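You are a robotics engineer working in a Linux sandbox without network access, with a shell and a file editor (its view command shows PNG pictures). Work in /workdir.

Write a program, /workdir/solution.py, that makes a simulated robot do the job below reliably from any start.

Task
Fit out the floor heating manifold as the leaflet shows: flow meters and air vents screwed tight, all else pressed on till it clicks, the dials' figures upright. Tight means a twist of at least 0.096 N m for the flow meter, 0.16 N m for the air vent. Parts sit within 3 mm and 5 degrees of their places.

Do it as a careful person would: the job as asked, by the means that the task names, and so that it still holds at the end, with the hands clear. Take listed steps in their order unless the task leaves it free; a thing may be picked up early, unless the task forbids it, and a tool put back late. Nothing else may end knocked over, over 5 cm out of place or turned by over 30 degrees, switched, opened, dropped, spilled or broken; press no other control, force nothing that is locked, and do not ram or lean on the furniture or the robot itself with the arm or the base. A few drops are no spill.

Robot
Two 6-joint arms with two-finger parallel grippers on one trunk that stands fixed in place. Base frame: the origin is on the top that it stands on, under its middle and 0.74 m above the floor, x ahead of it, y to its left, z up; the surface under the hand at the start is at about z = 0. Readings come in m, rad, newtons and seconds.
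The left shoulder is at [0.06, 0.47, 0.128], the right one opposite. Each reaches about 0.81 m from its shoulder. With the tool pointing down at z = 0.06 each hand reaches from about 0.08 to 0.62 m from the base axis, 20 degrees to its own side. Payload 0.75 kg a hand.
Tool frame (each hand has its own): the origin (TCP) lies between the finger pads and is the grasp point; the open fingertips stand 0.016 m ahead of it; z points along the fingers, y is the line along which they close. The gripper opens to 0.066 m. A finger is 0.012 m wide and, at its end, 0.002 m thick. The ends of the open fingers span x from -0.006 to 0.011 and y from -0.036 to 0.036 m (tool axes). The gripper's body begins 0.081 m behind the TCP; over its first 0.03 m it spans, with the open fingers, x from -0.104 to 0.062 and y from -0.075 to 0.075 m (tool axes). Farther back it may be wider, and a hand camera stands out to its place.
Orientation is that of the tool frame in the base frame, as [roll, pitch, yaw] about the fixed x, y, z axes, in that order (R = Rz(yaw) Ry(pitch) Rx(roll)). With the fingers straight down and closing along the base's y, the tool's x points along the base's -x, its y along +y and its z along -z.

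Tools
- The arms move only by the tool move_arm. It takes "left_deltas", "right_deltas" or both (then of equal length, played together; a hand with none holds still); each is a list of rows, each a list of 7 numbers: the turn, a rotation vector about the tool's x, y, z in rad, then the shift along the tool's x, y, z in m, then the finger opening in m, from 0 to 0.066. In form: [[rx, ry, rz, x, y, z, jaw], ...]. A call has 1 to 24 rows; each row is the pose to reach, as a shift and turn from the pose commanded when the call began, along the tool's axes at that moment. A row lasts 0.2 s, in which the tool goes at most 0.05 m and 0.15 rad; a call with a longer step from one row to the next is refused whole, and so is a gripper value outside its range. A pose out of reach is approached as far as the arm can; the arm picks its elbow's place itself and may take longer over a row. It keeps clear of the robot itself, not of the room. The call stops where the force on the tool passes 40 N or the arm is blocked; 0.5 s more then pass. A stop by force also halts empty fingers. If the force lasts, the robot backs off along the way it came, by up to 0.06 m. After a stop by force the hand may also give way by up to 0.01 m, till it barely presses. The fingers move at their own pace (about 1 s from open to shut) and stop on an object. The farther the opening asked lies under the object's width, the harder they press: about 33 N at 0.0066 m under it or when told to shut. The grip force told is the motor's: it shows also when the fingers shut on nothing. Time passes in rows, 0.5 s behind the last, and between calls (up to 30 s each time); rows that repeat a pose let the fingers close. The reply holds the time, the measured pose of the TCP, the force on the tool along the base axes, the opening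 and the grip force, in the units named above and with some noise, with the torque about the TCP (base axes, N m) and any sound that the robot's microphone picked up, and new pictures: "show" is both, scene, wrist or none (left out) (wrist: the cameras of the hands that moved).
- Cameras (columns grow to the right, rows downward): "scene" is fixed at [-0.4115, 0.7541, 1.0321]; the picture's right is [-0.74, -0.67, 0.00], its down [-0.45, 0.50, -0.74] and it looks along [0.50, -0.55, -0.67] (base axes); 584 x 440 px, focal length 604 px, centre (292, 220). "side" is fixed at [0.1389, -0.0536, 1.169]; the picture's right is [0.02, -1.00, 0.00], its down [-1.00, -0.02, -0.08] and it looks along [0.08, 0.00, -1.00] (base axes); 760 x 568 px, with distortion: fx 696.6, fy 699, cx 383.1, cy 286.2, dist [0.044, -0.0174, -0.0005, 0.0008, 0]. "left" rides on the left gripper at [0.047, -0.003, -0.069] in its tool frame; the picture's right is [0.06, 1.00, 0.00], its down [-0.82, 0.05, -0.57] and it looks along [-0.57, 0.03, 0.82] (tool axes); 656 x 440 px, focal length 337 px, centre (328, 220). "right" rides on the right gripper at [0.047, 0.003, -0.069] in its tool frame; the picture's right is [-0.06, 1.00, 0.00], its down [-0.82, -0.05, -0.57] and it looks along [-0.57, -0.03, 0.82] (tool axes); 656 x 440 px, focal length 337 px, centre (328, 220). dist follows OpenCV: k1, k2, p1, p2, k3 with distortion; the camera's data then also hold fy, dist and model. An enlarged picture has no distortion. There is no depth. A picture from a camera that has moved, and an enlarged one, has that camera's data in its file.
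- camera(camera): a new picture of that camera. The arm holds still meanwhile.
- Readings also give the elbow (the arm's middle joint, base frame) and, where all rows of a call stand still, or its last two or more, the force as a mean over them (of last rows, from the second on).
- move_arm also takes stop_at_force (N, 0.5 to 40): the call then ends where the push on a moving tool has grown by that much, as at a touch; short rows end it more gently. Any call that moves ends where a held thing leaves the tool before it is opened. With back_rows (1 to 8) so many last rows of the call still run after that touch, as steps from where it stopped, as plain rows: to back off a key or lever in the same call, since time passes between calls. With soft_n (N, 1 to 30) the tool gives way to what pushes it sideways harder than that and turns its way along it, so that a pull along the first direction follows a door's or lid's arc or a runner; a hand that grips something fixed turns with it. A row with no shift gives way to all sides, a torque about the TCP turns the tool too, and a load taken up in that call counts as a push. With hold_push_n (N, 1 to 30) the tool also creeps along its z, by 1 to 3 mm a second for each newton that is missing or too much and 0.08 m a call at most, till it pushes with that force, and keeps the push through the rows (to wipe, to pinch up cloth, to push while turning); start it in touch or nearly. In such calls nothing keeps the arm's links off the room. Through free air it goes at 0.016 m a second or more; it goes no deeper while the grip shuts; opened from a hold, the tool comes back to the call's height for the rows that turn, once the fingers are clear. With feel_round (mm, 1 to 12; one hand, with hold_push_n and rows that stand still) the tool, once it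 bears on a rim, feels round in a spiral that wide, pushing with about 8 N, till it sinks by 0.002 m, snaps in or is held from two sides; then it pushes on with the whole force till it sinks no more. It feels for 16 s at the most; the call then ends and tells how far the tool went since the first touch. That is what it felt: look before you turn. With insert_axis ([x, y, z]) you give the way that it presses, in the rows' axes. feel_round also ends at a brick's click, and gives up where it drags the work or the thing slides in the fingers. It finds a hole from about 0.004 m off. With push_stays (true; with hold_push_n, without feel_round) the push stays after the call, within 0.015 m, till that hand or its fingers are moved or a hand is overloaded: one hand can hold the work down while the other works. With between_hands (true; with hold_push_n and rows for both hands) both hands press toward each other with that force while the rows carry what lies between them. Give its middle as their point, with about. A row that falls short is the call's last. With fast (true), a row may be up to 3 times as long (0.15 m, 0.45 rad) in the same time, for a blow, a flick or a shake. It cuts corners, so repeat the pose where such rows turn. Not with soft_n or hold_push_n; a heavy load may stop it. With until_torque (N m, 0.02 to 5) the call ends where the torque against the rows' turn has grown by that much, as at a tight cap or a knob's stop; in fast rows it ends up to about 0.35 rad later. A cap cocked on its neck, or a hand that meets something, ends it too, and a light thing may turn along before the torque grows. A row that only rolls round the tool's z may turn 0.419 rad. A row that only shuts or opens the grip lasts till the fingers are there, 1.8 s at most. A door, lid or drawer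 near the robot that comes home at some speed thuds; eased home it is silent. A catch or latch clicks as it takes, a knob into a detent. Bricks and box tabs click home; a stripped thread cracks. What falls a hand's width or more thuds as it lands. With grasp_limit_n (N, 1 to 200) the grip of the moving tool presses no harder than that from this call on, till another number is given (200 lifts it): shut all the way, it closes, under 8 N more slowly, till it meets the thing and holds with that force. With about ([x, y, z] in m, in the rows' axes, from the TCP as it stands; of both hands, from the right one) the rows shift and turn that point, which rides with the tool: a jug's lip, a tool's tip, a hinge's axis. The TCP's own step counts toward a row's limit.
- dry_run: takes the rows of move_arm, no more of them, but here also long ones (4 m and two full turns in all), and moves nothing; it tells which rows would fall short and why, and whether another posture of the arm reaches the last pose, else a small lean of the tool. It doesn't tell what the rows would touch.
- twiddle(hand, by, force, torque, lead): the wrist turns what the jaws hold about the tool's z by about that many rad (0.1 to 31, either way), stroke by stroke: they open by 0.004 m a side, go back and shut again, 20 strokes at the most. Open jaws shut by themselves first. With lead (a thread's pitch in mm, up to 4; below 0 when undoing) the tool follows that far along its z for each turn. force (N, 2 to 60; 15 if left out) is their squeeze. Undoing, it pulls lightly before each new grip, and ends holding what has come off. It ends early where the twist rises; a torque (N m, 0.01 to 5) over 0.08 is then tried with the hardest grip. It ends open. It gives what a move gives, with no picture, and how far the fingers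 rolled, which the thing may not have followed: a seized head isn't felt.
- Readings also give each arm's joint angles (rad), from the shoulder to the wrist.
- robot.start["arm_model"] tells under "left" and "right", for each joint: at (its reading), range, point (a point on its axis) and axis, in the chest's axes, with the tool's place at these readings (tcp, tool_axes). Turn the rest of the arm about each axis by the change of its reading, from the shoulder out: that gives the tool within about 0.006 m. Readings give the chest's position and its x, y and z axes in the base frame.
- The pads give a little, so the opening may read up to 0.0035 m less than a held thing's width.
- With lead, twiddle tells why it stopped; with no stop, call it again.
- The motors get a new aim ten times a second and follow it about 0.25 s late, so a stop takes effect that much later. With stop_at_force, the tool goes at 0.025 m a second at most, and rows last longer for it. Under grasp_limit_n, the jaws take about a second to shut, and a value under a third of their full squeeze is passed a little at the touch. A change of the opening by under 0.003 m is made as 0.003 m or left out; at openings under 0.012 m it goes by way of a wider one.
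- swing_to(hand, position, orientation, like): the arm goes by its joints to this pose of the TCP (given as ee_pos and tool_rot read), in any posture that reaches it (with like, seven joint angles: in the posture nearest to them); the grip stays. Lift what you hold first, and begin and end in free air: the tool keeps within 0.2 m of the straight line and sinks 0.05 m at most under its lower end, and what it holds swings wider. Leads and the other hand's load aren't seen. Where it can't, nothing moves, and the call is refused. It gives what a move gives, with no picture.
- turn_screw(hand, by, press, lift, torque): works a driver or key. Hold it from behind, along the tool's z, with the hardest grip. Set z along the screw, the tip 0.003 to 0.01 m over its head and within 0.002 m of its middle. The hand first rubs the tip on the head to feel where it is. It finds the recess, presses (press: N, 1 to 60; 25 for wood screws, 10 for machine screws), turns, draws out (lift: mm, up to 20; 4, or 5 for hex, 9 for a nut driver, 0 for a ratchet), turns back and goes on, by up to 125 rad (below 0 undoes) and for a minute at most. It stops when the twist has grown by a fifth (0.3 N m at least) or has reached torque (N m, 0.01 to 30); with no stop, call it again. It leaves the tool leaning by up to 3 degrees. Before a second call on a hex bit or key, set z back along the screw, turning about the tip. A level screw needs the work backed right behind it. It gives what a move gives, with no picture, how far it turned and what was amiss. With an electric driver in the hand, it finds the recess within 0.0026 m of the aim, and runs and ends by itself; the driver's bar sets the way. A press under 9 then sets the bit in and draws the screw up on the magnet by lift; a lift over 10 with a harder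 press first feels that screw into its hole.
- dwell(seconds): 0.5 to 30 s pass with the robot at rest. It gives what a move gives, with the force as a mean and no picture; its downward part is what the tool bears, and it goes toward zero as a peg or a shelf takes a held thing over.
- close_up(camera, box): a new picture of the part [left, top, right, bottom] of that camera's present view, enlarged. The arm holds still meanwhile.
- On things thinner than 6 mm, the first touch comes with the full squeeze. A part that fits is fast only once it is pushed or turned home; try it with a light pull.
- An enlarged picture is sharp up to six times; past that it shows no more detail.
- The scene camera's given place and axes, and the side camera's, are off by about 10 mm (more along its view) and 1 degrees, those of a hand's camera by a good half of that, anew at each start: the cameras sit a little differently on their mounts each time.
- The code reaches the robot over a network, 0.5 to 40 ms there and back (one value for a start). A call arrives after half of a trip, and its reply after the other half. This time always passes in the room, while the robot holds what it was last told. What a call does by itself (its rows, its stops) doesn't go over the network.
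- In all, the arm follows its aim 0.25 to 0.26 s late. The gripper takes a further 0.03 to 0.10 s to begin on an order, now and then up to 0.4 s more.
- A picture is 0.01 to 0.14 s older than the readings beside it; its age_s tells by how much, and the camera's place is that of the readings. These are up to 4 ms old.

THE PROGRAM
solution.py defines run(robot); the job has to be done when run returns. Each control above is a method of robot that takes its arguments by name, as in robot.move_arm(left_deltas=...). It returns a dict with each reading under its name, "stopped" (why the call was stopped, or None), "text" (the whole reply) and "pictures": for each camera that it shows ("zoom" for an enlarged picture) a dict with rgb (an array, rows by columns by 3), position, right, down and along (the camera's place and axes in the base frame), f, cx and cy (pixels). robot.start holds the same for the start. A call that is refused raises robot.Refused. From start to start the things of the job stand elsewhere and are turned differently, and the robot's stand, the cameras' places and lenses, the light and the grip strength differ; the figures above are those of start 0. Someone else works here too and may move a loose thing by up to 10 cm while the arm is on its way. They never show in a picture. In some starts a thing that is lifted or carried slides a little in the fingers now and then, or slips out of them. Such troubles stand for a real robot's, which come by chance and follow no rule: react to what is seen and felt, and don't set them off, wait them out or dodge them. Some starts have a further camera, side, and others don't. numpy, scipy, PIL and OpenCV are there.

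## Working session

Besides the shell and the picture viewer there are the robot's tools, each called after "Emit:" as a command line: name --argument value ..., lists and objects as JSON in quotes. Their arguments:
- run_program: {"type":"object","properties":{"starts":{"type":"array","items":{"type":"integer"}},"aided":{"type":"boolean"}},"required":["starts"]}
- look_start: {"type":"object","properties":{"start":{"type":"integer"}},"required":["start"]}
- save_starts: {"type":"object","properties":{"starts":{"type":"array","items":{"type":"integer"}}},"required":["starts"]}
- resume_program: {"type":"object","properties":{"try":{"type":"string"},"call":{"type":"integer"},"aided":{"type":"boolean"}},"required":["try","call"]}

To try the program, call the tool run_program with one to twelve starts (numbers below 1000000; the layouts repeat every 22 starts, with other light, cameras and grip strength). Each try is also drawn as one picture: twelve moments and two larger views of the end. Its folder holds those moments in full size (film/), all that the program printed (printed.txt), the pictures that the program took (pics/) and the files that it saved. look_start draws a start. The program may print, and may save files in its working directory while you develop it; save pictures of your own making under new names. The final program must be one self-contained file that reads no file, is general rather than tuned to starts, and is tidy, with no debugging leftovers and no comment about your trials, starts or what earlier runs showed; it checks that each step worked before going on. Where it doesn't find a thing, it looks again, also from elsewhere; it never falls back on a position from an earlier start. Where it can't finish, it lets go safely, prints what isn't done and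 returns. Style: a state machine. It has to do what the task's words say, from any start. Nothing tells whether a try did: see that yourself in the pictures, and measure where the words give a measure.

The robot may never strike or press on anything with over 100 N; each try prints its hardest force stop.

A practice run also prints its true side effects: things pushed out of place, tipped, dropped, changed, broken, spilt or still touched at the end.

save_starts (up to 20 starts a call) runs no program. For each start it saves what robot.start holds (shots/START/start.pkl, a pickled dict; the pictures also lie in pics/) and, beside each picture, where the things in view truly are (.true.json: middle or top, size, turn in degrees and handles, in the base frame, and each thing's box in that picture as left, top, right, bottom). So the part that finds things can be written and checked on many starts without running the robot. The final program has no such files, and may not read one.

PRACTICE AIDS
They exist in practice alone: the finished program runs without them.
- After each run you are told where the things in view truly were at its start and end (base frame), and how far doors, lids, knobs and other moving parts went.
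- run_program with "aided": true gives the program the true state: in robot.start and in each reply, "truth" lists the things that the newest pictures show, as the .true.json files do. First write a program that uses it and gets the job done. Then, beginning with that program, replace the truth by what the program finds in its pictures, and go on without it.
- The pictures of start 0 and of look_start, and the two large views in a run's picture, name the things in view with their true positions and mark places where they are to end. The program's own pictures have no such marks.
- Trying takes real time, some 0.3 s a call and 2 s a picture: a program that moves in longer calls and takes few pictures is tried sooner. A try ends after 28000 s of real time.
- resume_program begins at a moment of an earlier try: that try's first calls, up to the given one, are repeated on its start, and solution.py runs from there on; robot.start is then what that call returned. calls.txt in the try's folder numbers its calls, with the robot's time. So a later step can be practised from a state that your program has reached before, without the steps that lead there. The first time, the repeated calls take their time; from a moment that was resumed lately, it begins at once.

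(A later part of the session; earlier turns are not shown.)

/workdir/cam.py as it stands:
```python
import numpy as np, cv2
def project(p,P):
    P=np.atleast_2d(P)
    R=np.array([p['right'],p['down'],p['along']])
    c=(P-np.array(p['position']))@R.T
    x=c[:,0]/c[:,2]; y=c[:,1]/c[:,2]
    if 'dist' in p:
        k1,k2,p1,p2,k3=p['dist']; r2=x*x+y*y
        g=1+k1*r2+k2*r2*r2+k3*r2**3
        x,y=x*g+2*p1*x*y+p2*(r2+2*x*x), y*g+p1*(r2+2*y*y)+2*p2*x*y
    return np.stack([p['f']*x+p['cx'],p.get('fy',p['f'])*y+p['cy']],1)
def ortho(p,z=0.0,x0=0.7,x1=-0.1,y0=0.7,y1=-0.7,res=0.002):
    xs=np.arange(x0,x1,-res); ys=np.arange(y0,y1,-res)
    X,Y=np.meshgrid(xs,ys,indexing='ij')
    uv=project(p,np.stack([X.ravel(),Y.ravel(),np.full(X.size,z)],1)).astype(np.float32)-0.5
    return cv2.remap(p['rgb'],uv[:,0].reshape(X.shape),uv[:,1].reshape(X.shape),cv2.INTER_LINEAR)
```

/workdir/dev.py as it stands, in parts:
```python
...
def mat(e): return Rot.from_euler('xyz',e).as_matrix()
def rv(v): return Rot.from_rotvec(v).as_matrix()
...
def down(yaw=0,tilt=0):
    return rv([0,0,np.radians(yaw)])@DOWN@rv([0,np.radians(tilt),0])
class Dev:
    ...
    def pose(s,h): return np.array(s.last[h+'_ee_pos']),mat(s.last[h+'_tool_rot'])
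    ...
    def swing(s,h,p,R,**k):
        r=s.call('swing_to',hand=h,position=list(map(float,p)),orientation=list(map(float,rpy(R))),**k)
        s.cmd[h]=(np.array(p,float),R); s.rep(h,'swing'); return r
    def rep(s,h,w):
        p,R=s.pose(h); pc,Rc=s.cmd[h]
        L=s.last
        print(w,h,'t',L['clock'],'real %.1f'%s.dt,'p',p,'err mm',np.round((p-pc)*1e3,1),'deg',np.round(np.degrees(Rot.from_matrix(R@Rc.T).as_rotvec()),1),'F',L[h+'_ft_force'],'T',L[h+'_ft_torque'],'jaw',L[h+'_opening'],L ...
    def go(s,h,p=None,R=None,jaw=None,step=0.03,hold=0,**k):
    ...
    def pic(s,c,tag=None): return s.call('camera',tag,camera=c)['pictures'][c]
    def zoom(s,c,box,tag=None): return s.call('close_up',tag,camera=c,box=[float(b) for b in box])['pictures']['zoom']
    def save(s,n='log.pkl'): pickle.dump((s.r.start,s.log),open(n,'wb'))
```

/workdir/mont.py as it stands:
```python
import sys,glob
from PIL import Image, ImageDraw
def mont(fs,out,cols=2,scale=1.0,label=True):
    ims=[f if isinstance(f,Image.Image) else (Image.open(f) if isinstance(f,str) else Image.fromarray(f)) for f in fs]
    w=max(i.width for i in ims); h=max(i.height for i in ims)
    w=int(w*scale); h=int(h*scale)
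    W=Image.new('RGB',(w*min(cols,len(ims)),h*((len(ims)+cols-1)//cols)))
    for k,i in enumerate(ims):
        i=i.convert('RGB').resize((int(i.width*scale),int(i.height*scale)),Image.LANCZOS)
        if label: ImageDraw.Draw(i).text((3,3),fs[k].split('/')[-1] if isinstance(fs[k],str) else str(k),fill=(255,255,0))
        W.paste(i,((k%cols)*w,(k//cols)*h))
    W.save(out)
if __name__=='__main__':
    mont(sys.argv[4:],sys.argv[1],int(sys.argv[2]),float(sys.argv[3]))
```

Emit:
run_program --starts '[1,2,3,4,5,6]' --aided true

```text
start 1: the program ran to its end; ended at 94 s after 91 calls; force stops 0; side effects: none; picture: runs/006_start1/film.png
truly, at the start (base frame, m): flow meter middle [0.208, 0.054, 0.011], turned 27.0 degrees; locking collar middle [0.294, -0.419, 0.008], turned -175.0 degrees; adapter ring middle [0.183, -0.308, 0.006], turned -134.0 degrees; valve actuator middle [0.242, -0.482, 0.026], turned 159.0 degrees; flow meter middle [0.268, 0.148, 0.011], turned 107.0 degrees; locking collar middle [0.395, -0.342, 0.008], turned 36.0 degrees; adapter ring middle [0.269, -0.353, 0.006], turned -12.0 degrees; valve actuator middle [0.616, -0.455, 0.026], turned -79.0 degrees; flow meter middle [0.189, 0.303, 0.011], turned 53.0 degrees; locking collar middle [0.529, -0.031, 0.008], turned 175.0 degrees; adapter ring middle [0.518, -0.259, 0.006], turned -95.0 degrees; valve actuator middle [0.504, -0.352, 0.026], turned 89.0 degrees; flow meter middle [0.297, 0.315, 0.011], turned 122.0 degrees; locking collar middle [0.357, -0.461, 0.008], turned -79.0 degrees; adapter ring middle [0.53, -0.153, 0.006], turned 29.0 degrees; valve actuator middle [0.501, -0.471, 0.026], turned 105.0 degrees
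truly, at the end (base frame, m): flow meter middle [0.208, 0.054, 0.011], turned 27.0 degrees; locking collar middle [0.294, -0.419, 0.008], turned -175.0 degrees; adapter ring middle [0.183, -0.308, 0.006], turned -134.0 degrees; valve actuator middle [0.242, -0.482, 0.026], turned 159.0 degrees; flow meter middle [0.268, 0.148, 0.011], turned 107.0 degrees; locking collar middle [0.395, -0.342, 0.008], turned 36.0 degrees; adapter ring middle [0.269, -0.353, 0.006], turned -12.0 degrees; valve actuator middle [0.616, -0.455, 0.026], turned -79.0 degrees; flow meter middle [0.189, 0.303, 0.011], turned 53.0 degrees; locking collar middle [0.529, -0.031, 0.008], turned 175.0 degrees; adapter ring middle [0.518, -0.259, 0.006], turned -95.0 degrees; valve actuator middle [0.504, -0.352, 0.026], turned 89.0 degrees; flow meter middle [0.297, 0.315, 0.011], turned 122.0 degrees; locking collar middle [0.357, -0.461, 0.008], turned -79.0 degrees; adapter ring middle [0.53, -0.153, 0.006], turned 29.0 degrees; valve actuator middle [0.501, -0.471, 0.026], turned 105.0 degrees
-4.1, -2.1] T [0.11, -0.03, 0.0] jaw 0.045 0.0 None
swing right t 69.6 real 2.3 p [ 0.3548 -0.0955  0.1699] err mm [-1.4  0.4 -7.7] deg [-0.9  1.  -0.2] F [1.0, 1.6, 0.4] T [-0.08, 0.08, -0.04] jaw 0.045 0.0 None
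go right t 70.9 real 2.5 p [ 0.3551 -0.0952  0.1686] err mm [-1.1  0.7 -9. ] deg [-0.7  0.8 -0.1] F [2.4, 1.7, 0.8] T [-0.09, 0.06, 0.02] jaw 0.03 0.1 None
swing right t 72.3 real 3.7 p [ 0.2815 -0.1162  0.1626] err mm [-1.3 -1.5 -6.3] deg [-0.4  0.6  0.3] F [-2.6, -6.0, -1.9] T [0.13, 0.0, 0.0] jaw 0.03 0.0 None
swing right t 73.5 real 2.8 p [ 0.3444 -0.1318  0.1777] err mm [  0.9   0.8 -12.9] deg [-1.8  1.1 -0.5] F [4.7, 4.2, 0.7] T [-0.12, 0.02, -0.02] jaw 0.03 0.0 None
swing right t 75.2 real 3.4 p [ 0.2308 -0.1374  0.1998] err mm [ 1.4 -0.1 -8.1] deg [-1.2  0.8 -0.4] F [2.1, 4.4, 1.0] T [-0.08, -0.02, 0.01] jaw 0.03 0.0 None
swing right t 77.2 real 3.8 p [ 0.3419 -0.0315  0.1668] err mm [-2.8 -1.3 -8.1] deg [-0.5  0.7  0.4] F [-4.1, -7.4, -1.5] T [0.14, -0.02, 0.01] jaw 0.03 0.1 None
swing right t 78.4 real 2.3 p [ 0.2336 -0.0449  0.2014] err mm [ -1.6   4.3 -15.4] deg [-1.3  0.8 -0.1] F [0.8, 7.3, 0.8] T [0.13, 0.06, 0.07] jaw 0.03 0.1 None
go right t 79.9 real 3.4 p [ 0.2336 -0.0465  0.2014] err mm [ -1.6   2.7 -15.4] deg [-1.6  0.9  0.1] F [0.9, 2.7, -0.4] T [0.15, 0.02, 0.04] jaw 0.0 26.2 None
swing right t 81.2 real 3.3 p [ 0.3503 -0.0467  0.2192] err mm [ 1.  -2.  -9.7] deg [-1.4  0.7  0.2] F [-4.7, -7.1, -3.2] T [0.04, -0.06, 0.0] jaw 0.0 25.8 None
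swing right t 83.1 real 3.5 p [ 0.2358 -0.1684  0.1949] err mm [ 0.5  1.3 -8.7] deg [-1.4  1.1 -0.4] F [1.7, 5.0, 1.7] T [-0.06, 0.09, -0.01] jaw 0.0 25.9 None
swing right t 84.6 real 3.5 p [ 0.205  -0.1056  0.1894] err mm [ 0.  -2.4 -5.4] deg [-1.1  0.5  0.2] F [-1.5, -5.8, -1.3] T [0.11, -0.07, 0.04] jaw 0.0 26.2 None
swing right t 87.3 real 4.9 p [ 0.2989 -0.2508  0.2041] err mm [-0.2  1.  -6. ] deg [-0.8  1.  -0.1] F [3.3, 2.8, 2.3] T [-0.08, 0.02, 0.01] jaw 0.0 26.0 None
swing right t 89.8 real 4.7 p [ 0.335  -0.0393  0.1431] err mm [-0.4 -3.3 -8.7] deg [-1.2  0.4 -0.1] F [-4.1, -5.4, -1.2] T [0.07, -0.09, -0.02] jaw 0.0 25.4 None
go right t 91.8 real 3.7 p [ 0.335  -0.0384  0.1435] err mm [-0.4 -2.4 -8.3] deg [-1.   0.6 -0. ] F [-2.3, -3.4, -0.9] T [0.08, -0.05, 0.06] jaw 0.0656 0.1 None
swing right t 94.0 real 4.8 p [ 0.3036 -0.5508  0.2961] err mm [ 3.6 -0.8 -3.9] deg [ 0.2  0.7 -0.2] F [3.2, -1.9, 1.5] T [-0.02, -0.11, -0.03] jaw 0.0656 0.1 None
T 1798451566.394745 1798451803.82462

start 2: the program ran to its end; ended at 92 s after 91 calls; force stops 0; side effects: none; picture: runs/006_start2/film.png
truly, at the start (base frame, m): flow meter middle [0.232, -0.095, 0.011], turned -168.0 degrees; locking collar middle [0.661, -0.338, 0.008], turned -58.0 degrees; adapter ring middle [0.433, -0.395, 0.006], turned -165.0 degrees; valve actuator middle [0.342, -0.375, 0.026], turned -8.0 degrees; flow meter middle [0.315, 0.272, 0.011], turned 7.0 degrees; locking collar middle [0.492, -0.35, 0.008], turned 171.0 degrees; adapter ring middle [0.257, -0.539, 0.006], turned 29.0 degrees; valve actuator middle [0.177, -0.195, 0.026], turned -150.0 degrees; flow meter middle [0.539, 0.158, 0.011], turned 64.0 degrees; locking collar middle [0.414,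 -0.468, 0.008], turned 91.0 degrees; adapter ring middle [0.194, -0.337, 0.006], turned -41.0 degrees; valve actuator middle [0.638, -0.409, 0.026], turned 178.0 degrees; flow meter middle [0.51, -0.134, 0.011], turned 76.0 degrees; locking collar middle [0.434, -0.582, 0.008], turned 14.0 degrees; adapter ring middle [0.514, -0.242, 0.006], turned 161.0 degrees; valve actuator middle [0.56, -0.466, 0.026], turned 53.0 degrees
truly, at the end (base frame, m): flow meter middle [0.232, -0.095, 0.011], turned -168.0 degrees; locking collar middle [0.661, -0.338, 0.008], turned -58.0 degrees; adapter ring middle [0.433, -0.395, 0.006], turned -165.0 degrees; valve actuator middle [0.342, -0.375, 0.026], turned -8.0 degrees; flow meter middle [0.315, 0.272, 0.011], turned 7.0 degrees; locking collar middle [0.492, -0.35, 0.008], turned 171.0 degrees; adapter ring middle [0.257, -0.539, 0.006], turned 29.0 degrees; valve actuator middle [0.177, -0.195, 0.026], turned -150.0 degrees; flow meter middle [0.539, 0.158, 0.011], turned 64.0 degrees; locking collar middle [0.414, -0.468, 0.008], turned 91.0 degrees; adapter ring middle [0.194, -0.337, 0.006], turned -41.0 degrees; valve actuator middle [0.638, -0.409, 0.026], turned 178.0 degrees; flow meter middle [0.51, -0.134, 0.011], turned 76.0 degrees; locking collar middle [0.434, -0.582, 0.008], turned 14.0 degrees; adapter ring middle [0.514, -0.242, 0.006], turned 161.0 degrees; valve actuator middle [0.56, -0.466, 0.026], turned 53.0 degrees
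0.06, 0.07, -0.06] jaw 0.045 0.1 None
swing right t 65.6 real 4.1 p [ 0.3172 -0.0957  0.178 ] err mm [ -0.1   0.6 -13.1] deg [-1.6  1.1  0.3] F [4.7, 4.4, 1.6] T [-0.11, 0.05, 0.07] jaw 0.045 0.0 None
go right t 67.0 real 3.4 p [ 0.3168 -0.0957  0.1782] err mm [ -0.5   0.6 -12.9] deg [-1.2  1.2 -0.1] F [5.1, 3.8, 0.3] T [-0.1, 0.02, 0.06] jaw 0.03 0.1 None
swing right t 69.8 real 5.0 p [ 0.3799 -0.288   0.2048] err mm [ -1.4   0.7 -13.3] deg [-0.6  1.9 -0.1] F [1.8, 0.9, -3.4] T [0.04, -0.09, -0.05] jaw 0.03 0.0 None
swing right t 71.4 real 3.5 p [ 0.2708 -0.0121  0.2314] err mm [-0.9 -1.4 -8.2] deg [-1.1  0.4  0.1] F [-3.8, -6.5, -2.9] T [0.11, -0.07, -0.02] jaw 0.03 0.0 None
swing right t 72.7 real 2.8 p [ 0.318  -0.173   0.1617] err mm [  1.8   2.3 -11.4] deg [-0.9  1.1  0.4] F [4.6, 5.4, -0.3] T [0.08, -0.05, -0.05] jaw 0.03 0.1 None
swing right t 73.8 real 2.3 p [ 0.3476 -0.0763  0.2277] err mm [-3.  -2.  -8.7] deg [-1.4  1.1 -0.2] F [-3.3, -4.8, -2.4] T [-0.01, 0.06, 0.0] jaw 0.03 0.1 None
swing right t 75.7 real 3.7 p [ 0.3825 -0.1339  0.1714] err mm [ -0.5   1.3 -12.7] deg [-1.4  1.4  0.2] F [3.6, 3.7, 1.3] T [-0.12, 0.05, 0.01] jaw 0.03 0.0 None
go right t 77.2 real 2.8 p [ 0.3824 -0.1339  0.171 ] err mm [ -0.6   1.3 -13.1] deg [-1.2  1.2  0.5] F [3.6, 3.4, -0.1] T [-0.08, 0.03, 0.02] jaw 0.0 25.6 None
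swing right t 79.8 real 5.8 p [ 0.2278 -0.1084  0.1768] err mm [ 1.9  0.1 -9.4] deg [-1.   0.4 -0.1] F [2.4, 2.9, -0.2] T [0.09, -0.08, -0.04] jaw 0.0 25.7 None
swing right t 82.1 real 5.1 p [ 0.3331 -0.045   0.1598] err mm [-0.  -1.2 -8. ] deg [-0.8  0.8 -0.3] F [-5.3, -9.4, -3.1] T [0.1, 0.0, 0.02] jaw 0.0 25.9 None
swing right t 84.3 real 5.1 p [ 0.2666 -0.1097  0.1595] err mm [ -0.6   0.4 -10.6] deg [-1.7  0.7  0.4] F [2.2, 3.4, -0.1] T [-0.1, 0.01, 0.01] jaw 0.0 26.4 None
swing right t 86.4 real 3.9 p [ 0.3449 -0.0467  0.17  ] err mm [-1.2 -1.5 -8.5] deg [-1.   0.3  0.1] F [-6.5, -6.0, -3.3] T [0.05, -0.05, -0.05] jaw 0.0 25.7 None
swing right t 88.1 real 3.9 p [ 0.3679 -0.2111  0.2063] err mm [  1.1   2.5 -11.8] deg [-0.9  1.4  0.1] F [5.4, 4.3, 1.6] T [-0.05, 0.12, 0.02] jaw 0.0 25.6 None
go right t 90.5 real 3.7 p [ 0.3682 -0.2115  0.2062] err mm [  1.4   2.1 -11.9] deg [-1.   1.2  0. ] F [-1.0, -1.6, -0.4] T [0.02, -0.02, 0.01] jaw 0.066 0.1 None
swing right t 92.3 real 4.3 p [ 0.3025 -0.5507  0.2959] err mm [ 2.5 -0.7 -4.1] deg [0.3 1.  0.2] F [3.5, -0.7, 3.2] T [0.01, 0.03, 0.02] jaw 0.066 0.1 None
T 1798451570.2706606 1798451805.5616407

start 3: the program ran to its end; ended at 89 s after 91 calls; force stops 0; side effects: none; picture: runs/006_start3/film.png
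truly, at the start (base frame, m): flow meter middle [0.44, 0.086, 0.011], turned -13.0 degrees; locking collar middle [0.302, -0.321, 0.008], turned -170.0 degrees; adapter ring middle [0.462, -0.11, 0.006], turned 163.0 degrees; valve actuator middle [0.117, -0.164, 0.026], turned -53.0 degrees; flow meter middle [0.53, 0.269, 0.011], turned -70.0 degrees; locking collar middle [0.259, -0.423, 0.008], turned -54.0 degrees; adapter ring middle [0.1, -0.285, 0.006], turned 122.0 degrees; valve actuator middle [0.321, -0.241, 0.026], turned -123.0 degrees; flow meter middle [0.183, 0.09, 0.011], turned 145.0 degrees; locking collar middle [0.393, -0.286, 0.008], turned 81.0 degrees; adapter ring middle [0.232, -0.255, 0.006], turned 175.0 degrees; valve actuator middle [0.472, -0.318, 0.026], turned -67.0 degrees; flow meter middle [0.506, 0.155, 0.011], turned 97.0 degrees; locking collar middle [0.461, -0.178, 0.008], turned 91.0 degrees; adapter ring middle [0.521, -0.238, 0.006], turned -70.0 degrees; valve actuator middle [0.477, -0.455, 0.026], turned 76.0 degrees
truly, at the end (base frame, m): flow meter middle [0.44, 0.086, 0.011], turned -13.0 degrees; locking collar middle [0.302, -0.321, 0.008], turned -170.0 degrees; adapter ring middle [0.462, -0.11, 0.006], turned 163.0 degrees; valve actuator middle [0.117, -0.164, 0.026], turned -53.0 degrees; flow meter middle [0.53, 0.269, 0.011], turned -70.0 degrees; locking collar middle [0.259, -0.423, 0.008], turned -54.0 degrees; adapter ring middle [0.1, -0.285, 0.006], turned 122.0 degrees; valve actuator middle [0.321, -0.241, 0.026], turned -123.0 degrees; flow meter middle [0.183, 0.09, 0.011], turned 145.0 degrees; locking collar middle [0.393, -0.286, 0.008], turned 81.0 degrees; adapter ring middle [0.232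, -0.255, 0.006], turned 175.0 degrees; valve actuator middle [0.472, -0.318, 0.026], turned -67.0 degrees; flow meter middle [0.506, 0.155, 0.011], turned 97.0 degrees; locking collar middle [0.461, -0.178, 0.008], turned 91.0 degrees; adapter ring middle [0.521, -0.238, 0.006], turned -70.0 degrees; valve actuator middle [0.477, -0.455, 0.026], turned 76.0 degrees
 3.7, 0.9] T [-0.09, 0.05, -0.05] jaw 0.045 0.1 None
swing right t 65.1 real 2.4 p [ 0.2044 -0.048   0.1731] err mm [-1.9 -3.1 -6.9] deg [-1.2  0.   0.6] F [-1.5, -4.6, -1.3] T [0.07, -0.02, 0.04] jaw 0.045 0.1 None
go right t 66.4 real 2.3 p [ 0.2049 -0.0474  0.1731] err mm [-1.4 -2.5 -6.9] deg [-0.8  0.3  0.2] F [-0.9, -0.6, 0.7] T [-0.13, 0.01, -0.02] jaw 0.03 0.1 None
swing right t 67.5 real 2.1 p [ 0.2954 -0.1011  0.1858] err mm [-1.9 -1.9 -7.3] deg [-0.7  0.9 -0. ] F [-2.3, -4.2, -2.1] T [0.1, -0.01, -0.04] jaw 0.03 0.0 None
swing right t 68.9 real 2.7 p [ 0.3225 -0.0466  0.1781] err mm [-1.5 -0.3 -7.6] deg [-0.9  0.5  0.1] F [-3.1, -7.1, -2.9] T [0.12, 0.04, 0.05] jaw 0.03 0.1 None
swing right t 70.8 real 3.7 p [ 0.2194 -0.1257  0.1719] err mm [ 0.   0.4 -8.8] deg [-1.6  0.6 -0.5] F [1.2, 4.4, 1.4] T [-0.06, 0.03, -0.07] jaw 0.03 0.1 None
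swing right t 73.2 real 5.1 p [ 0.3307 -0.2052  0.1527] err mm [-2.2 -2.3 -5.3] deg [-0.7  0.6 -0.3] F [-2.9, -3.1, -1.2] T [0.01, -0.12, -0.03] jaw 0.03 0.1 None
swing right t 75.1 real 4.7 p [ 0.2094 -0.0128  0.1954] err mm [-1.8 -0.6 -7.7] deg [-0.9  0.9  0.7] F [-1.8, -7.1, -2.5] T [0.08, 0.03, 0.05] jaw 0.03 0.1 None
go right t 76.6 real 3.9 p [ 0.2096 -0.012   0.1963] err mm [-1.6  0.2 -6.8] deg [-0.9  0.8  0.4] F [-1.8, -8.5, -1.8] T [0.12, 0.04, 0.07] jaw 0.0 25.3 None
swing right t 78.2 real 3.8 p [ 0.232  -0.0961  0.21  ] err mm [  0.7   1.3 -11.3] deg [-1.9  0.6  0.3] F [1.8, 5.5, 0.9] T [-0.1, 0.0, 0.02] jaw 0.0 25.1 None
swing right t 80.8 real 4.5 p [ 0.2957 -0.2119  0.2028] err mm [-0.5  0.2 -2.9] deg [-0.6  0.1  0.1] F [-0.8, -0.5, -0.3] T [0.06, -0.13, -0.05] jaw 0.0 26.5 None
swing right t 82.3 real 2.7 p [ 0.2622 -0.2096  0.1799] err mm [ 1.3  0.6 -7.2] deg [-1.1  1.1  0.4] F [2.3, 3.2, 1.2] T [-0.06, 0.05, 0.04] jaw 0.0 25.9 None
swing right t 83.9 real 4.3 p [ 0.2826 -0.2936  0.1492] err mm [-0.4  0.  -5.6] deg [-1.   1.1  0.2] F [3.4, 1.0, 0.8] T [-0.05, 0.06, 0.07] jaw 0.0 26.4 None
swing right t 85.2 real 2.6 p [ 0.3172 -0.1723  0.2152] err mm [-2.6 -3.4 -7.9] deg [-1.1  1.1  0. ] F [-2.0, -2.9, -1.3] T [-0.06, 0.12, -0.02] jaw 0.0 25.0 None
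go right t 87.1 real 3.5 p [ 0.3194 -0.171   0.2164] err mm [-0.4 -2.1 -6.7] deg [-0.6  0.5  0. ] F [0.5, -0.4, 0.4] T [-0.13, 0.02, 0.0] jaw 0.066 0.0 None
swing right t 89.2 real 4.7 p [ 0.3016 -0.5489  0.2913] err mm [ 1.6  1.1 -8.7] deg [0.4 1.4 0.3] F [0.6, 0.1, -2.3] T [-0.02, -0.12, 0.06] jaw 0.066 0.1 None
T 1798451568.8440166 1798451795.3223183

start 4: the program ran to its end; ended at 91 s after 91 calls; force stops 0; side effects: none; picture: runs/006_start4/film.png
truly, at the start (base frame, m): flow meter middle [0.008, 0.325, 0.011], turned -150.0 degrees; locking collar middle [0.207, -0.458, 0.008], turned 112.0 degrees; adapter ring middle [0.162, -0.191, 0.006], turned -75.0 degrees; valve actuator middle [0.35, -0.322, 0.026], turned -63.0 degrees; flow meter middle [0.191, 0.018, 0.011], turned 177.0 degrees; locking collar middle [0.46, 0.03, 0.008], turned 19.0 degrees; adapter ring middle [0.12, 0.041, 0.006], turned 177.0 degrees; valve actuator middle [0.333, -0.443, 0.026], turned 174.0 degrees; flow meter middle [0.384, 0.238, 0.011], turned -90.0 degrees; locking collar middle [0.41, -0.235, 0.008], turned -85.0 degrees; adapter ring middle [0.494, -0.192, 0.006], turned 160.0 degrees; valve actuator middle [0.652, -0.28, 0.026], turned -14.0 degrees; flow meter middle [0.451, 0.142, 0.011], turned 29.0 degrees; locking collar middle [0.468, -0.086, 0.008], turned 84.0 degrees; adapter ring middle [0.029, -0.169, 0.006], turned 37.0 degrees; valve actuator middle [0.609, -0.374, 0.026], turned 18.0 degrees
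truly, at the end (base frame, m): flow meter middle [0.008, 0.325, 0.011], turned -150.0 degrees; locking collar middle [0.207, -0.458, 0.008], turned 112.0 degrees; adapter ring middle [0.162, -0.191, 0.006], turned -75.0 degrees; valve actuator middle [0.35, -0.322, 0.026], turned -63.0 degrees; flow meter middle [0.191, 0.018, 0.011], turned 177.0 degrees; locking collar middle [0.46, 0.03, 0.008], turned 19.0 degrees; adapter ring middle [0.12, 0.041, 0.006], turned 177.0 degrees; valve actuator middle [0.333, -0.443, 0.026], turned 174.0 degrees; flow meter middle [0.384, 0.238, 0.011], turned -90.0 degrees; locking collar middle [0.41, -0.235, 0.008], turned -85.0 degrees; adapter ring middle [0.494, -0.192, 0.006], turned 160.0 degrees; valve actuator middle [0.652, -0.28, 0.026], turned -14.0 degrees; flow meter middle [0.451, 0.142, 0.011], turned 29.0 degrees; locking collar middle [0.468, -0.086, 0.008], turned 84.0 degrees; adapter ring middle [0.029, -0.169, 0.006], turned 37.0 degrees; valve actuator middle [0.609, -0.374, 0.026], turned 18.0 degrees
.11, 0.02, 0.05] jaw 0.045 0.1 None
swing right t 66.1 real 5.3 p [ 0.3277 -0.0301  0.2112] err mm [-1.  -1.  -8.4] deg [-0.8  0.7 -0.3] F [-3.4, -8.2, -4.0] T [0.16, 0.0, 0.05] jaw 0.045 0.1 None
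go right t 67.4 real 2.3 p [ 0.3281 -0.0294  0.2113] err mm [-0.6 -0.3 -8.3] deg [-0.9  0.7  0.1] F [-2.7, -8.9, -4.0] T [0.09, -0.05, 0.03] jaw 0.0301 0.1 None
swing right t 69.0 real 3.8 p [ 0.3252 -0.1374  0.182 ] err mm [  0.9   0.4 -12. ] deg [-1.4  1.   0.5] F [4.4, 3.4, 1.3] T [-0.1, 0.07, 0.07] jaw 0.0301 0.0 None
swing right t 70.4 real 2.8 p [ 0.3008 -0.1827  0.1448] err mm [-0.2  0.8 -9.7] deg [-1.   1.1 -0. ] F [2.9, 4.0, 0.6] T [0.06, 0.02, 0.0] jaw 0.0301 0.2 None
swing right t 71.6 real 3.2 p [ 0.2038 -0.2058  0.188 ] err mm [-0.9  0.6 -6.3] deg [-1.   0.7 -0. ] F [0.8, 3.8, 1.8] T [-0.1, 0.05, -0.07] jaw 0.0301 0.0 None
swing right t 73.7 real 4.1 p [ 0.3077 -0.0201  0.1901] err mm [-1.  -0.9 -8. ] deg [-1.1  0.4  0.5] F [-3.6, -8.7, -2.2] T [0.09, -0.07, 0.02] jaw 0.0301 0.1 None
swing right t 75.5 real 3.7 p [ 0.3487 -0.071   0.1517] err mm [ -0.5   0.5 -15.3] deg [-1.6  1.2 -0.1] F [3.1, 5.1, 0.4] T [-0.09, 0.02, -0.01] jaw 0.0301 0.0 None
go right t 77.0 real 3.8 p [ 0.3487 -0.0715  0.1521] err mm [ -0.5   0.  -14.9] deg [-1.6  1.1  0. ] F [3.9, 5.3, -0.5] T [-0.07, -0.01, 0.01] jaw 0.0 25.9 None
swing right t 78.6 real 3.3 p [ 0.3029 -0.1906  0.2267] err mm [  0.2   0.1 -14.6] deg [-1.5  1.4  0.3] F [0.3, 0.6, -3.1] T [0.04, -0.12, -0.03] jaw 0.0 26.0 None
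swing right t 80.8 real 4.0 p [ 0.295  -0.1556  0.1744] err mm [-1.8 -2.2 -5.4] deg [-0.6  0.5  0.5] F [-3.9, -2.7, -1.9] T [0.0, -0.07, 0.0] jaw 0.0 26.4 None
swing right t 83.0 real 4.0 p [ 0.2913 -0.2228  0.1806] err mm [ 0.1  1.1 -7.6] deg [-0.8  1.3 -0.3] F [3.2, 4.0, 1.3] T [-0.05, 0.1, -0.04] jaw 0.0 26.0 None
swing right t 85.1 real 3.7 p [ 0.3571 -0.162   0.1811] err mm [-1.8 -1.  -6. ] deg [-1.   0.6  0.3] F [-5.0, -4.3, -1.3] T [0.04, -0.13, 0.04] jaw 0.0 25.1 None
swing right t 86.4 real 3.1 p [ 0.2554 -0.1172  0.2079] err mm [  0.3   1.9 -12. ] deg [-1.3  1.3  0.4] F [2.8, 6.4, 1.7] T [-0.08, 0.1, 0.04] jaw 0.0 25.4 None
go right t 88.3 real 3.8 p [ 0.2562 -0.1179  0.2083] err mm [  1.1   1.2 -11.6] deg [-1.4  1.   0.1] F [2.1, 5.0, 2.0] T [-0.09, 0.08, 0.02] jaw 0.0661 0.0 None
swing right t 90.6 real 4.0 p [ 0.3044 -0.5509  0.2955] err mm [ 4.4 -0.9 -4.5] deg [ 0.   0.7 -0.2] F [3.8, -0.8, 2.7] T [-0.01, -0.12, 0.01] jaw 0.0661 0.0 None
T 1798451589.1846619 1798451818.245945

start 5: the program ran to its end; ended at 94 s after 91 calls; force stops 0; side effects: none; picture: runs/006_start5/film.png
truly, at the start (base frame, m): flow meter middle [0.32, 0.3, 0.011], turned 50.0 degrees; locking collar middle [0.273, -0.366, 0.008], turned -102.0 degrees; adapter ring middle [0.202, -0.345, 0.006], turned -108.0 degrees; valve actuator middle [0.313, -0.463, 0.026], turned -121.0 degrees; flow meter middle [0.253, -0.157, 0.019], turned 86.0 degrees; locking collar middle [0.202, -0.519, 0.008], turned 121.0 degrees; adapter ring middle [0.416, -0.41, 0.006], turned -100.0 degrees; valve actuator middle [0.477, -0.523, 0.026], turned 121.0 degrees; flow meter middle [0.582, 0.258, 0.011], turned 30.0 degrees; locking collar middle [0.2, -0.138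, 0.008], turned -170.0 degrees; adapter ring middle [0.396, -0.476, 0.006], turned -164.0 degrees; valve actuator middle [0.614, -0.403, 0.026], turned 138.0 degrees; flow meter middle [0.222, -0.067, 0.011], turned -138.0 degrees; locking collar middle [0.5, -0.089, 0.008], turned 142.0 degrees; adapter ring middle [0.366, -0.561, 0.006], turned 52.0 degrees; valve actuator middle [0.514, -0.207, 0.026], turned -102.0 degrees
truly, at the end (base frame, m): flow meter middle [0.32, 0.3, 0.011], turned 50.0 degrees; locking collar middle [0.273, -0.366, 0.008], turned -102.0 degrees; adapter ring middle [0.202, -0.345, 0.006], turned -108.0 degrees; valve actuator middle [0.313, -0.463, 0.026], turned -121.0 degrees; flow meter middle [0.253, -0.157, 0.019], turned 86.0 degrees; locking collar middle [0.202, -0.519, 0.008], turned 121.0 degrees; adapter ring middle [0.416, -0.41, 0.006], turned -100.0 degrees; valve actuator middle [0.477, -0.523, 0.026], turned 121.0 degrees; flow meter middle [0.582, 0.258, 0.011], turned 30.0 degrees; locking collar middle [0.2, -0.138, 0.008], turned -170.0 degrees; adapter ring middle [0.396, -0.476, 0.006], turned -164.0 degrees; valve actuator middle [0.614, -0.403, 0.026], turned 138.0 degrees; flow meter middle [0.222, -0.067, 0.011], turned -138.0 degrees; locking collar middle [0.5, -0.089, 0.008], turned 142.0 degrees; adapter ring middle [0.366, -0.561, 0.006], turned 52.0 degrees; valve actuator middle [0.514, -0.207, 0.026], turned -102.0 degrees
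[0.6, 0.1, -1.8] T [-0.04, 0.07, 0.04] jaw 0.0451 0.1 None
swing right t 65.9 real 3.1 p [ 0.2509 -0.2326  0.197 ] err mm [ 0.9  1.9 -7.8] deg [-0.9  0.8 -0. ] F [2.4, 2.8, 1.2] T [0.13, -0.02, 0.03] jaw 0.0451 0.1 None
go right t 67.4 real 3.1 p [ 0.2507 -0.2339  0.1974] err mm [ 0.7  0.6 -7.4] deg [-1.1  0.9 -0. ] F [2.0, 2.6, 0.9] T [0.1, -0.12, 0.0] jaw 0.03 0.0 None
swing right t 69.1 real 3.0 p [ 0.3128 -0.0378  0.2311] err mm [-1.  -2.5 -8.1] deg [-1.4  0.7  0.2] F [-2.2, -6.1, -3.3] T [-0.01, 0.07, 0.03] jaw 0.03 0.0 None
swing right t 71.0 real 4.3 p [ 0.2401 -0.094   0.1918] err mm [  0.9   2.1 -12. ] deg [-1.4  0.8 -0.1] F [2.3, 5.8, 0.1] T [0.16, -0.03, 0.04] jaw 0.03 0.1 None
swing right t 72.8 real 3.7 p [ 0.381  -0.2129  0.2176] err mm [  2.   -0.6 -11.7] deg [-1.1  1.4  0.2] F [5.3, 2.4, 1.5] T [-0.08, 0.08, 0.07] jaw 0.03 0.2 None
swing right t 74.5 real 4.0 p [ 0.2785 -0.0091  0.1518] err mm [-4.1 -3.6 -8.6] deg [-1.3  0.8  0.2] F [-2.4, -6.1, -1.0] T [-0.08, 0.09, 0.0] jaw 0.03 0.0 None
swing right t 76.7 real 4.9 p [ 0.3137 -0.1314  0.1906] err mm [ -1.    1.7 -11.7] deg [-1.4  1.1 -0. ] F [2.9, 5.2, 1.4] T [-0.12, 0.08, -0.04] jaw 0.03 0.1 None
go right t 78.2 real 2.9 p [ 0.3139 -0.1319  0.1905] err mm [ -0.8   1.2 -11.8] deg [-1.4  1.  -0. ] F [3.8, 4.4, 1.4] T [-0.01, 0.07, -0.04] jaw 0.0 25.7 None
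swing right t 81.3 real 5.9 p [ 0.2387 -0.1331  0.1742] err mm [ 0.7  0.2 -2.1] deg [-0.   0.1 -0.1] F [0.5, 0.6, 2.5] T [0.08, -0.06, 0.02] jaw 0.0 25.8 None
swing right t 83.2 real 6.0 p [ 0.3031 -0.0269  0.2028] err mm [-0.7 -1.4 -8.6] deg [-1.2  0.5 -0.3] F [-5.1, -5.7, -2.2] T [0.03, -0.1, -0.07] jaw 0.0 25.8 None
swing right t 85.1 real 3.5 p [ 0.3031 -0.2922  0.2195] err mm [ 0.   1.9 -5.1] deg [-0.6  1.   0.1] F [4.3, 1.9, 2.3] T [-0.02, 0.15, 0.02] jaw 0.0 26.2 None
swing right t 87.5 real 4.4 p [ 0.2442 -0.0827  0.1609] err mm [-1.9 -5.2 -7.8] deg [-1.1  0.5 -0.1] F [-1.8, -4.2, -0.8] T [-0.08, 0.1, -0.01] jaw 0.0 25.9 None
swing right t 90.2 real 4.8 p [ 0.4014 -0.2314  0.1542] err mm [-3.  -1.9 -6.5] deg [-0.6  0.7  0.1] F [-3.4, -2.4, -0.9] T [0.0, -0.1, 0.0] jaw 0.0 26.2 None
go right t 92.1 real 4.9 p [ 0.4016 -0.2306  0.1544] err mm [-2.8 -1.1 -6.3] deg [-0.5  0.8  0.1] F [-1.2, 0.1, 0.0] T [-0.08, 0.1, 0.01] jaw 0.066 0.1 None
swing right t 93.8 real 3.2 p [ 0.3035 -0.5503  0.2958] err mm [ 3.5 -0.3 -4.2] deg [0.5 0.6 0.4] F [2.7, -0.5, 2.0] T [0.04, -0.11, 0.01] jaw 0.066 0.1 None
T 1798451569.4152303 1798451810.5885293

start 6: the program ran to its end; ended at 93 s after 91 calls; force stops 0; side effects: none; picture: runs/006_start6/film.png
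truly, at the start (base frame, m): flow meter middle [0.198, 0.059, 0.011], turned -73.0 degrees; locking collar middle [0.196, -0.082, 0.008], turned -175.0 degrees; adapter ring middle [0.514, -0.287, 0.006], turned -108.0 degrees; valve actuator middle [0.314, -0.457, 0.026], turned 151.0 degrees; flow meter middle [0.28, 0.091, 0.011], turned -132.0 degrees; locking collar middle [0.239, -0.486, 0.008], turned -177.0 degrees; adapter ring middle [0.138, -0.24, 0.006], turned -70.0 degrees; valve actuator middle [0.41, -0.52, 0.026], turned 173.0 degrees; flow meter middle [0.502, -0.152, 0.011], turned 7.0 degrees; locking collar middle [0.479, -0.578, 0.008], turned 178.0 degrees; adapter ring middle [0.507, -0.35, 0.006], turned -32.0 degrees; valve actuator middle [0.188, -0.567, 0.026], turned 81.0 degrees; flow meter middle [0.527, 0.244, 0.011], turned 57.0 degrees; locking collar middle [0.592, -0.426, 0.008], turned -6.0 degrees; adapter ring middle [0.207, -0.375, 0.006], turned 25.0 degrees; valve actuator middle [0.408, -0.404, 0.026], turned 147.0 degrees
truly, at the end (base frame, m): flow meter middle [0.198, 0.059, 0.011], turned -73.0 degrees; locking collar middle [0.196, -0.082, 0.008], turned -175.0 degrees; adapter ring middle [0.514, -0.287, 0.006], turned -108.0 degrees; valve actuator middle [0.314, -0.457, 0.026], turned 151.0 degrees; flow meter middle [0.28, 0.091, 0.011], turned -132.0 degrees; locking collar middle [0.239, -0.486, 0.008], turned -177.0 degrees; adapter ring middle [0.138, -0.24, 0.006], turned -70.0 degrees; valve actuator middle [0.41, -0.52, 0.026], turned 173.0 degrees; flow meter middle [0.502, -0.152, 0.011], turned 7.0 degrees; locking collar middle [0.479, -0.578, 0.008], turned 178.0 degrees; adapter ring middle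 [0.507, -0.35, 0.006], turned -32.0 degrees; valve actuator middle [0.188, -0.567, 0.026], turned 81.0 degrees; flow meter middle [0.527, 0.244, 0.011], turned 57.0 degrees; locking collar middle [0.592, -0.426, 0.008], turned -6.0 degrees; adapter ring middle [0.207, -0.375, 0.006], turned 25.0 degrees; valve actuator middle [0.408, -0.404, 0.026], turned 147.0 degrees
.5] T [-0.11, 0.12, 0.01] jaw 0.0449 0.0 None
swing right t 66.7 real 2.2 p [ 0.2629 -0.1049  0.1894] err mm [ -0.8   2.3 -10.9] deg [-1.4  1.1 -0.1] F [1.5, 5.1, 1.0] T [-0.13, 0.1, -0.01] jaw 0.0449 0.0 None
go right t 68.0 real 2.9 p [ 0.2641 -0.1062  0.1886] err mm [  0.4   1.  -11.7] deg [-1.4  0.8  0. ] F [3.2, 3.9, 1.1] T [-0.1, 0.14, -0.02] jaw 0.03 0.0 None
swing right t 69.3 real 2.5 p [ 0.3528 -0.1555  0.2047] err mm [-1.4 -0.8 -6.8] deg [-0.3  0.6 -0.2] F [-3.6, -5.4, -3.3] T [0.15, -0.05, 0.0] jaw 0.03 0.0 None
swing right t 70.8 real 2.6 p [ 0.2584 -0.0341  0.1438] err mm [ -0.6   0.4 -15.2] deg [-1.7  0.9 -0.4] F [2.4, 7.4, 1.1] T [-0.06, 0.06, -0.07] jaw 0.03 0.1 None
swing right t 72.8 real 4.4 p [ 0.243  -0.1545  0.1487] err mm [-0.2  1.9 -9.5] deg [-1.1  0.7  0.5] F [1.4, 5.1, 0.0] T [0.1, -0.07, 0.08] jaw 0.03 0.0 None
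swing right t 74.8 real 5.4 p [ 0.3906 -0.1714  0.2152] err mm [-0.9 -1.3 -7.3] deg [-0.7  0.7 -0.6] F [-4.3, -3.6, -2.3] T [0.08, -0.11, -0.01] jaw 0.03 0.0 None
swing right t 77.3 real 5.9 p [ 0.2615 -0.0868  0.2267] err mm [  2.6   1.2 -13.3] deg [-1.5  0.7  0.3] F [3.6, 6.3, 2.3] T [-0.1, 0.07, -0.02] jaw 0.03 0.0 None
go right t 78.8 real 2.6 p [ 0.2613 -0.087   0.2269] err mm [  2.4   1.  -13.1] deg [-1.6  0.8 -0.2] F [1.6, 2.1, -1.3] T [0.11, -0.12, -0.04] jaw 0.0 26.4 None
swing right t 81.6 real 6.8 p [ 0.3432 -0.0703  0.1719] err mm [ -0.4   0.5 -14.3] deg [-1.5  1.5  0. ] F [4.6, 3.9, 0.5] T [-0.12, 0.03, 0.09] jaw 0.0 25.4 None
swing right t 83.1 real 2.8 p [ 0.3734 -0.0552  0.1767] err mm [-0.2 -1.9 -8.6] deg [-1.   0.7 -0.5] F [-5.3, -5.3, -2.4] T [0.1, -0.03, -0.02] jaw 0.0 25.2 None
swing right t 85.5 real 4.8 p [ 0.4003 -0.1912  0.1813] err mm [  1.6   2.1 -14.8] deg [-0.8  1.4  0.5] F [7.2, 4.2, 2.1] T [0.04, -0.07, -0.01] jaw 0.0 25.4 None
swing right t 87.2 real 3.9 p [ 0.2961 -0.249   0.195 ] err mm [ 1.6  0.6 -7.7] deg [-1.3  1.1  0. ] F [5.1, 3.6, 0.6] T [-0.12, 0.07, 0.01] jaw 0.0 25.7 None
swing right t 89.1 real 4.1 p [ 0.3017 -0.2816  0.2102] err mm [-0.  -0.3 -4.4] deg [-0.6  1.  -0.5] F [2.9, 1.7, 2.4] T [-0.03, 0.13, 0.0] jaw 0.0 26.0 None
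go right t 91.2 real 3.4 p [ 0.3015 -0.2817  0.2099] err mm [-0.2 -0.4 -4.7] deg [-0.6  0.9 -0.1] F [1.4, 1.0, 1.2] T [-0.02, 0.08, 0.05] jaw 0.0659 0.0 None
swing right t 93.1 real 3.1 p [ 0.299  -0.5485  0.2948] err mm [-1.   1.5 -5.2] deg [0.1 0.6 0.5] F [-3.4, 1.4, -2.4] T [-0.03, -0.14, 0.02] jaw 0.0659 0.1 None
T 1798451591.7584934 1798451818.5501547
```

```bash
cd /workdir; tail -qn1 runs/*/printed.txt | grep '^T'; ls runs
```

```text
T 1798451566.394745 1798451803.82462
T 1798451570.2706606 1798451805.5616407
T 1798451568.8440166 1798451795.3223183
T 1798451589.1846619 1798451818.245945
T 1798451569.4152303 1798451810.5885293
T 1798451591.7584934 1798451818.5501547
003_start1
004_start1
005_start1
006_start1
006_start2
006_start3
006_start4
006_start5
006_start6
```

```bash
cd /workdir; sed -i 's/^        print(w,h,/        s.say(w,h,/' dev.py; cat >> dev.py <<'EOF'
    def say(s,*a):
        print(*a,file=open('dev.txt','a'))
EOF
cat > solution.py <<'EOF'
import os,sys,time
def run(robot):
    sys.path.insert(0,'/workdir')
    from dev import Dev,down,np,rv
    import kin
    from cam import project
    d=Dev(robot)
    side=robot.start['pictures']['side']; C=np.array(side['position'])
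    d.swing('right',[0.30,-0.55,0.3],down(0))
    def shot(P,half,cam='side',tag=None):
        pic=robot.start['pictures'][cam]
        u,v=project(pic,P)[0]; H,W=pic['rgb'].shape[:2]
        s=half/np.linalg.norm(P-pic['position'])*pic['f']
        return d.zoom(cam,[u-s,v-s*H/W,u+s,v+s*H/W],tag)
    p=np.array([0.36,0.12,0.35])
    for jaw in (0.066,0.02):
        d.go('left',jaw=jaw,hold=3)
        for name in ('x','y','z','mx'):
            if jaw<0.06 and name in('y','mx'): continue
            c=p.copy()
            a=C-p; a/=np.linalg.norm(a)
            t=p-kin.SH['left']; t-=a*(t@a); t/=np.linalg.norm(t)
            if name=='x': R=np.c_[-a,np.cross(t,-a),t]
            if name=='mx': R=np.c_[a,np.cross(t,a),t]@rv([0,0,0.12])
            if name=='y': R=np.c_[np.cross(a,t),a,t]
            if name=='z':
                c=np.array([0.36,0.2,0.5]); a=C-c; a/=np.linalg.norm(a); t=c-kin.SH['left']; t-=a*(t@a); t/=np.linalg.norm(t)
                R=np.c_[t,np.cross(a,t),a]
            try: d.swing('left',c,R)
            except robot.Refused as e: d.say(name,e); continue
            pp,RR=d.pose('left')
            shot(pp-RR[:,2]*0.08,0.15,tag=name)
    d.go('left',jaw=0.066,hold=3)
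    d.swing('left',[0.30,0.45,0.3],down(0))
    d.save()
EOF
```

```text
(no output)
```

Emit:
run_program --starts '[1]' --aided true

```text
start 1: the program ran to its end; ended at 31 s after 17 calls; force stops 0; side effects: none; picture: runs/007_start1/film.png
truly, at the start (base frame, m): flow meter middle [0.208, 0.054, 0.011], turned 27.0 degrees; locking collar middle [0.294, -0.419, 0.008], turned -175.0 degrees; adapter ring middle [0.183, -0.308, 0.006], turned -134.0 degrees; valve actuator middle [0.242, -0.482, 0.026], turned 159.0 degrees; flow meter middle [0.268, 0.148, 0.011], turned 107.0 degrees; locking collar middle [0.395, -0.342, 0.008], turned 36.0 degrees; adapter ring middle [0.269, -0.353, 0.006], turned -12.0 degrees; valve actuator middle [0.616, -0.455, 0.026], turned -79.0 degrees; flow meter middle [0.189, 0.303, 0.011], turned 53.0 degrees; locking collar middle [0.529, -0.031, 0.008], turned 175.0 degrees; adapter ring middle [0.518, -0.259, 0.006], turned -95.0 degrees; valve actuator middle [0.504, -0.352, 0.026], turned 89.0 degrees; flow meter middle [0.297, 0.315, 0.011], turned 122.0 degrees; locking collar middle [0.357, -0.461, 0.008], turned -79.0 degrees; adapter ring middle [0.53, -0.153, 0.006], turned 29.0 degrees; valve actuator middle [0.501, -0.471, 0.026], turned 105.0 degrees
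truly, at the end (base frame, m): flow meter middle [0.208, 0.054, 0.011], turned 27.0 degrees; locking collar middle [0.294, -0.419, 0.008], turned -175.0 degrees; adapter ring middle [0.183, -0.308, 0.006], turned -134.0 degrees; valve actuator middle [0.242, -0.482, 0.026], turned 159.0 degrees; flow meter middle [0.268, 0.148, 0.011], turned 107.0 degrees; locking collar middle [0.395, -0.342, 0.008], turned 36.0 degrees; adapter ring middle [0.269, -0.353, 0.006], turned -12.0 degrees; valve actuator middle [0.616, -0.455, 0.026], turned -79.0 degrees; flow meter middle [0.189, 0.303, 0.011], turned 53.0 degrees; locking collar middle [0.529, -0.031, 0.008], turned 175.0 degrees; adapter ring middle [0.518, -0.259, 0.006], turned -95.0 degrees; valve actuator middle [0.504, -0.352, 0.026], turned 89.0 degrees; flow meter middle [0.297, 0.315, 0.011], turned 122.0 degrees; locking collar middle [0.357, -0.461, 0.008], turned -79.0 degrees; adapter ring middle [0.53, -0.153, 0.006], turned 29.0 degrees; valve actuator middle [0.501, -0.471, 0.026], turned 105.0 degrees
```

```bash
cd /workdir; cat > t1.py <<'EOF'
import pickle,numpy as np,cv2
from dev import *
from cam import project
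from mont import mont
st,log=pickle.load(open('runs/007_start1/log.pkl','rb'))
ims=[]
for n,tag,k,r in log:
    if n=='swing_to': L=r
    if n=='close_up':
        pic=r['pictures']['zoom']; p=np.array(L['left_ee_pos']); R=mat(L['left_tool_rot'])
        ax={'x':(1,2),'mx':(1,2),'y':(0,2),'z':(0,1)}[tag]
        res=0.0004
        A=np.arange(-0.12,0.1,res) if ax[0]==0 else np.arange(-.11,.11,res); B=np.arange(-0.22,0.04,res) if ax[1]==2 else np.arange(-.13,.13,res)
        AA,BB=np.meshgrid(A,B); P=np.zeros(AA.shape+(3,)); P[...,ax[0]]=AA; P[...,ax[1]]=BB
        if tag=='z': P[...,2]=-0.08
        uv=project(pic,P.reshape(-1,3)@R.T+p).astype(np.float32)-.5
        im=cv2.remap(pic['rgb'],uv[:,0].reshape(AA.shape),uv[:,1].reshape(AA.shape),cv2.INTER_LINEAR)
        im=(255*(im/255.)**0.6).astype(np.uint8)
        for g in np.arange(-0.22,0.12,0.02):
            i=int(round((g-A[0])/res)); j=int(round((g-B[0])/res))
            if 0<=i<len(A): im[::4,i]=(255,255,0); cv2.putText(im,'%d'%round(g*1e3),(i+1,len(B)-4),0,0.35,(255,0,0))
            if 0<=j<len(B): im[j,::4]=(255,255,0); cv2.putText(im,'%d'%round(g*1e3),(1,j-1),0,0.35,(255,0,0))
        ims.append(im); print(tag)
mont(ims,'v/a.png',3)
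EOF
python3 t1.py
```

```text
x
y
z
mx
x
z
```

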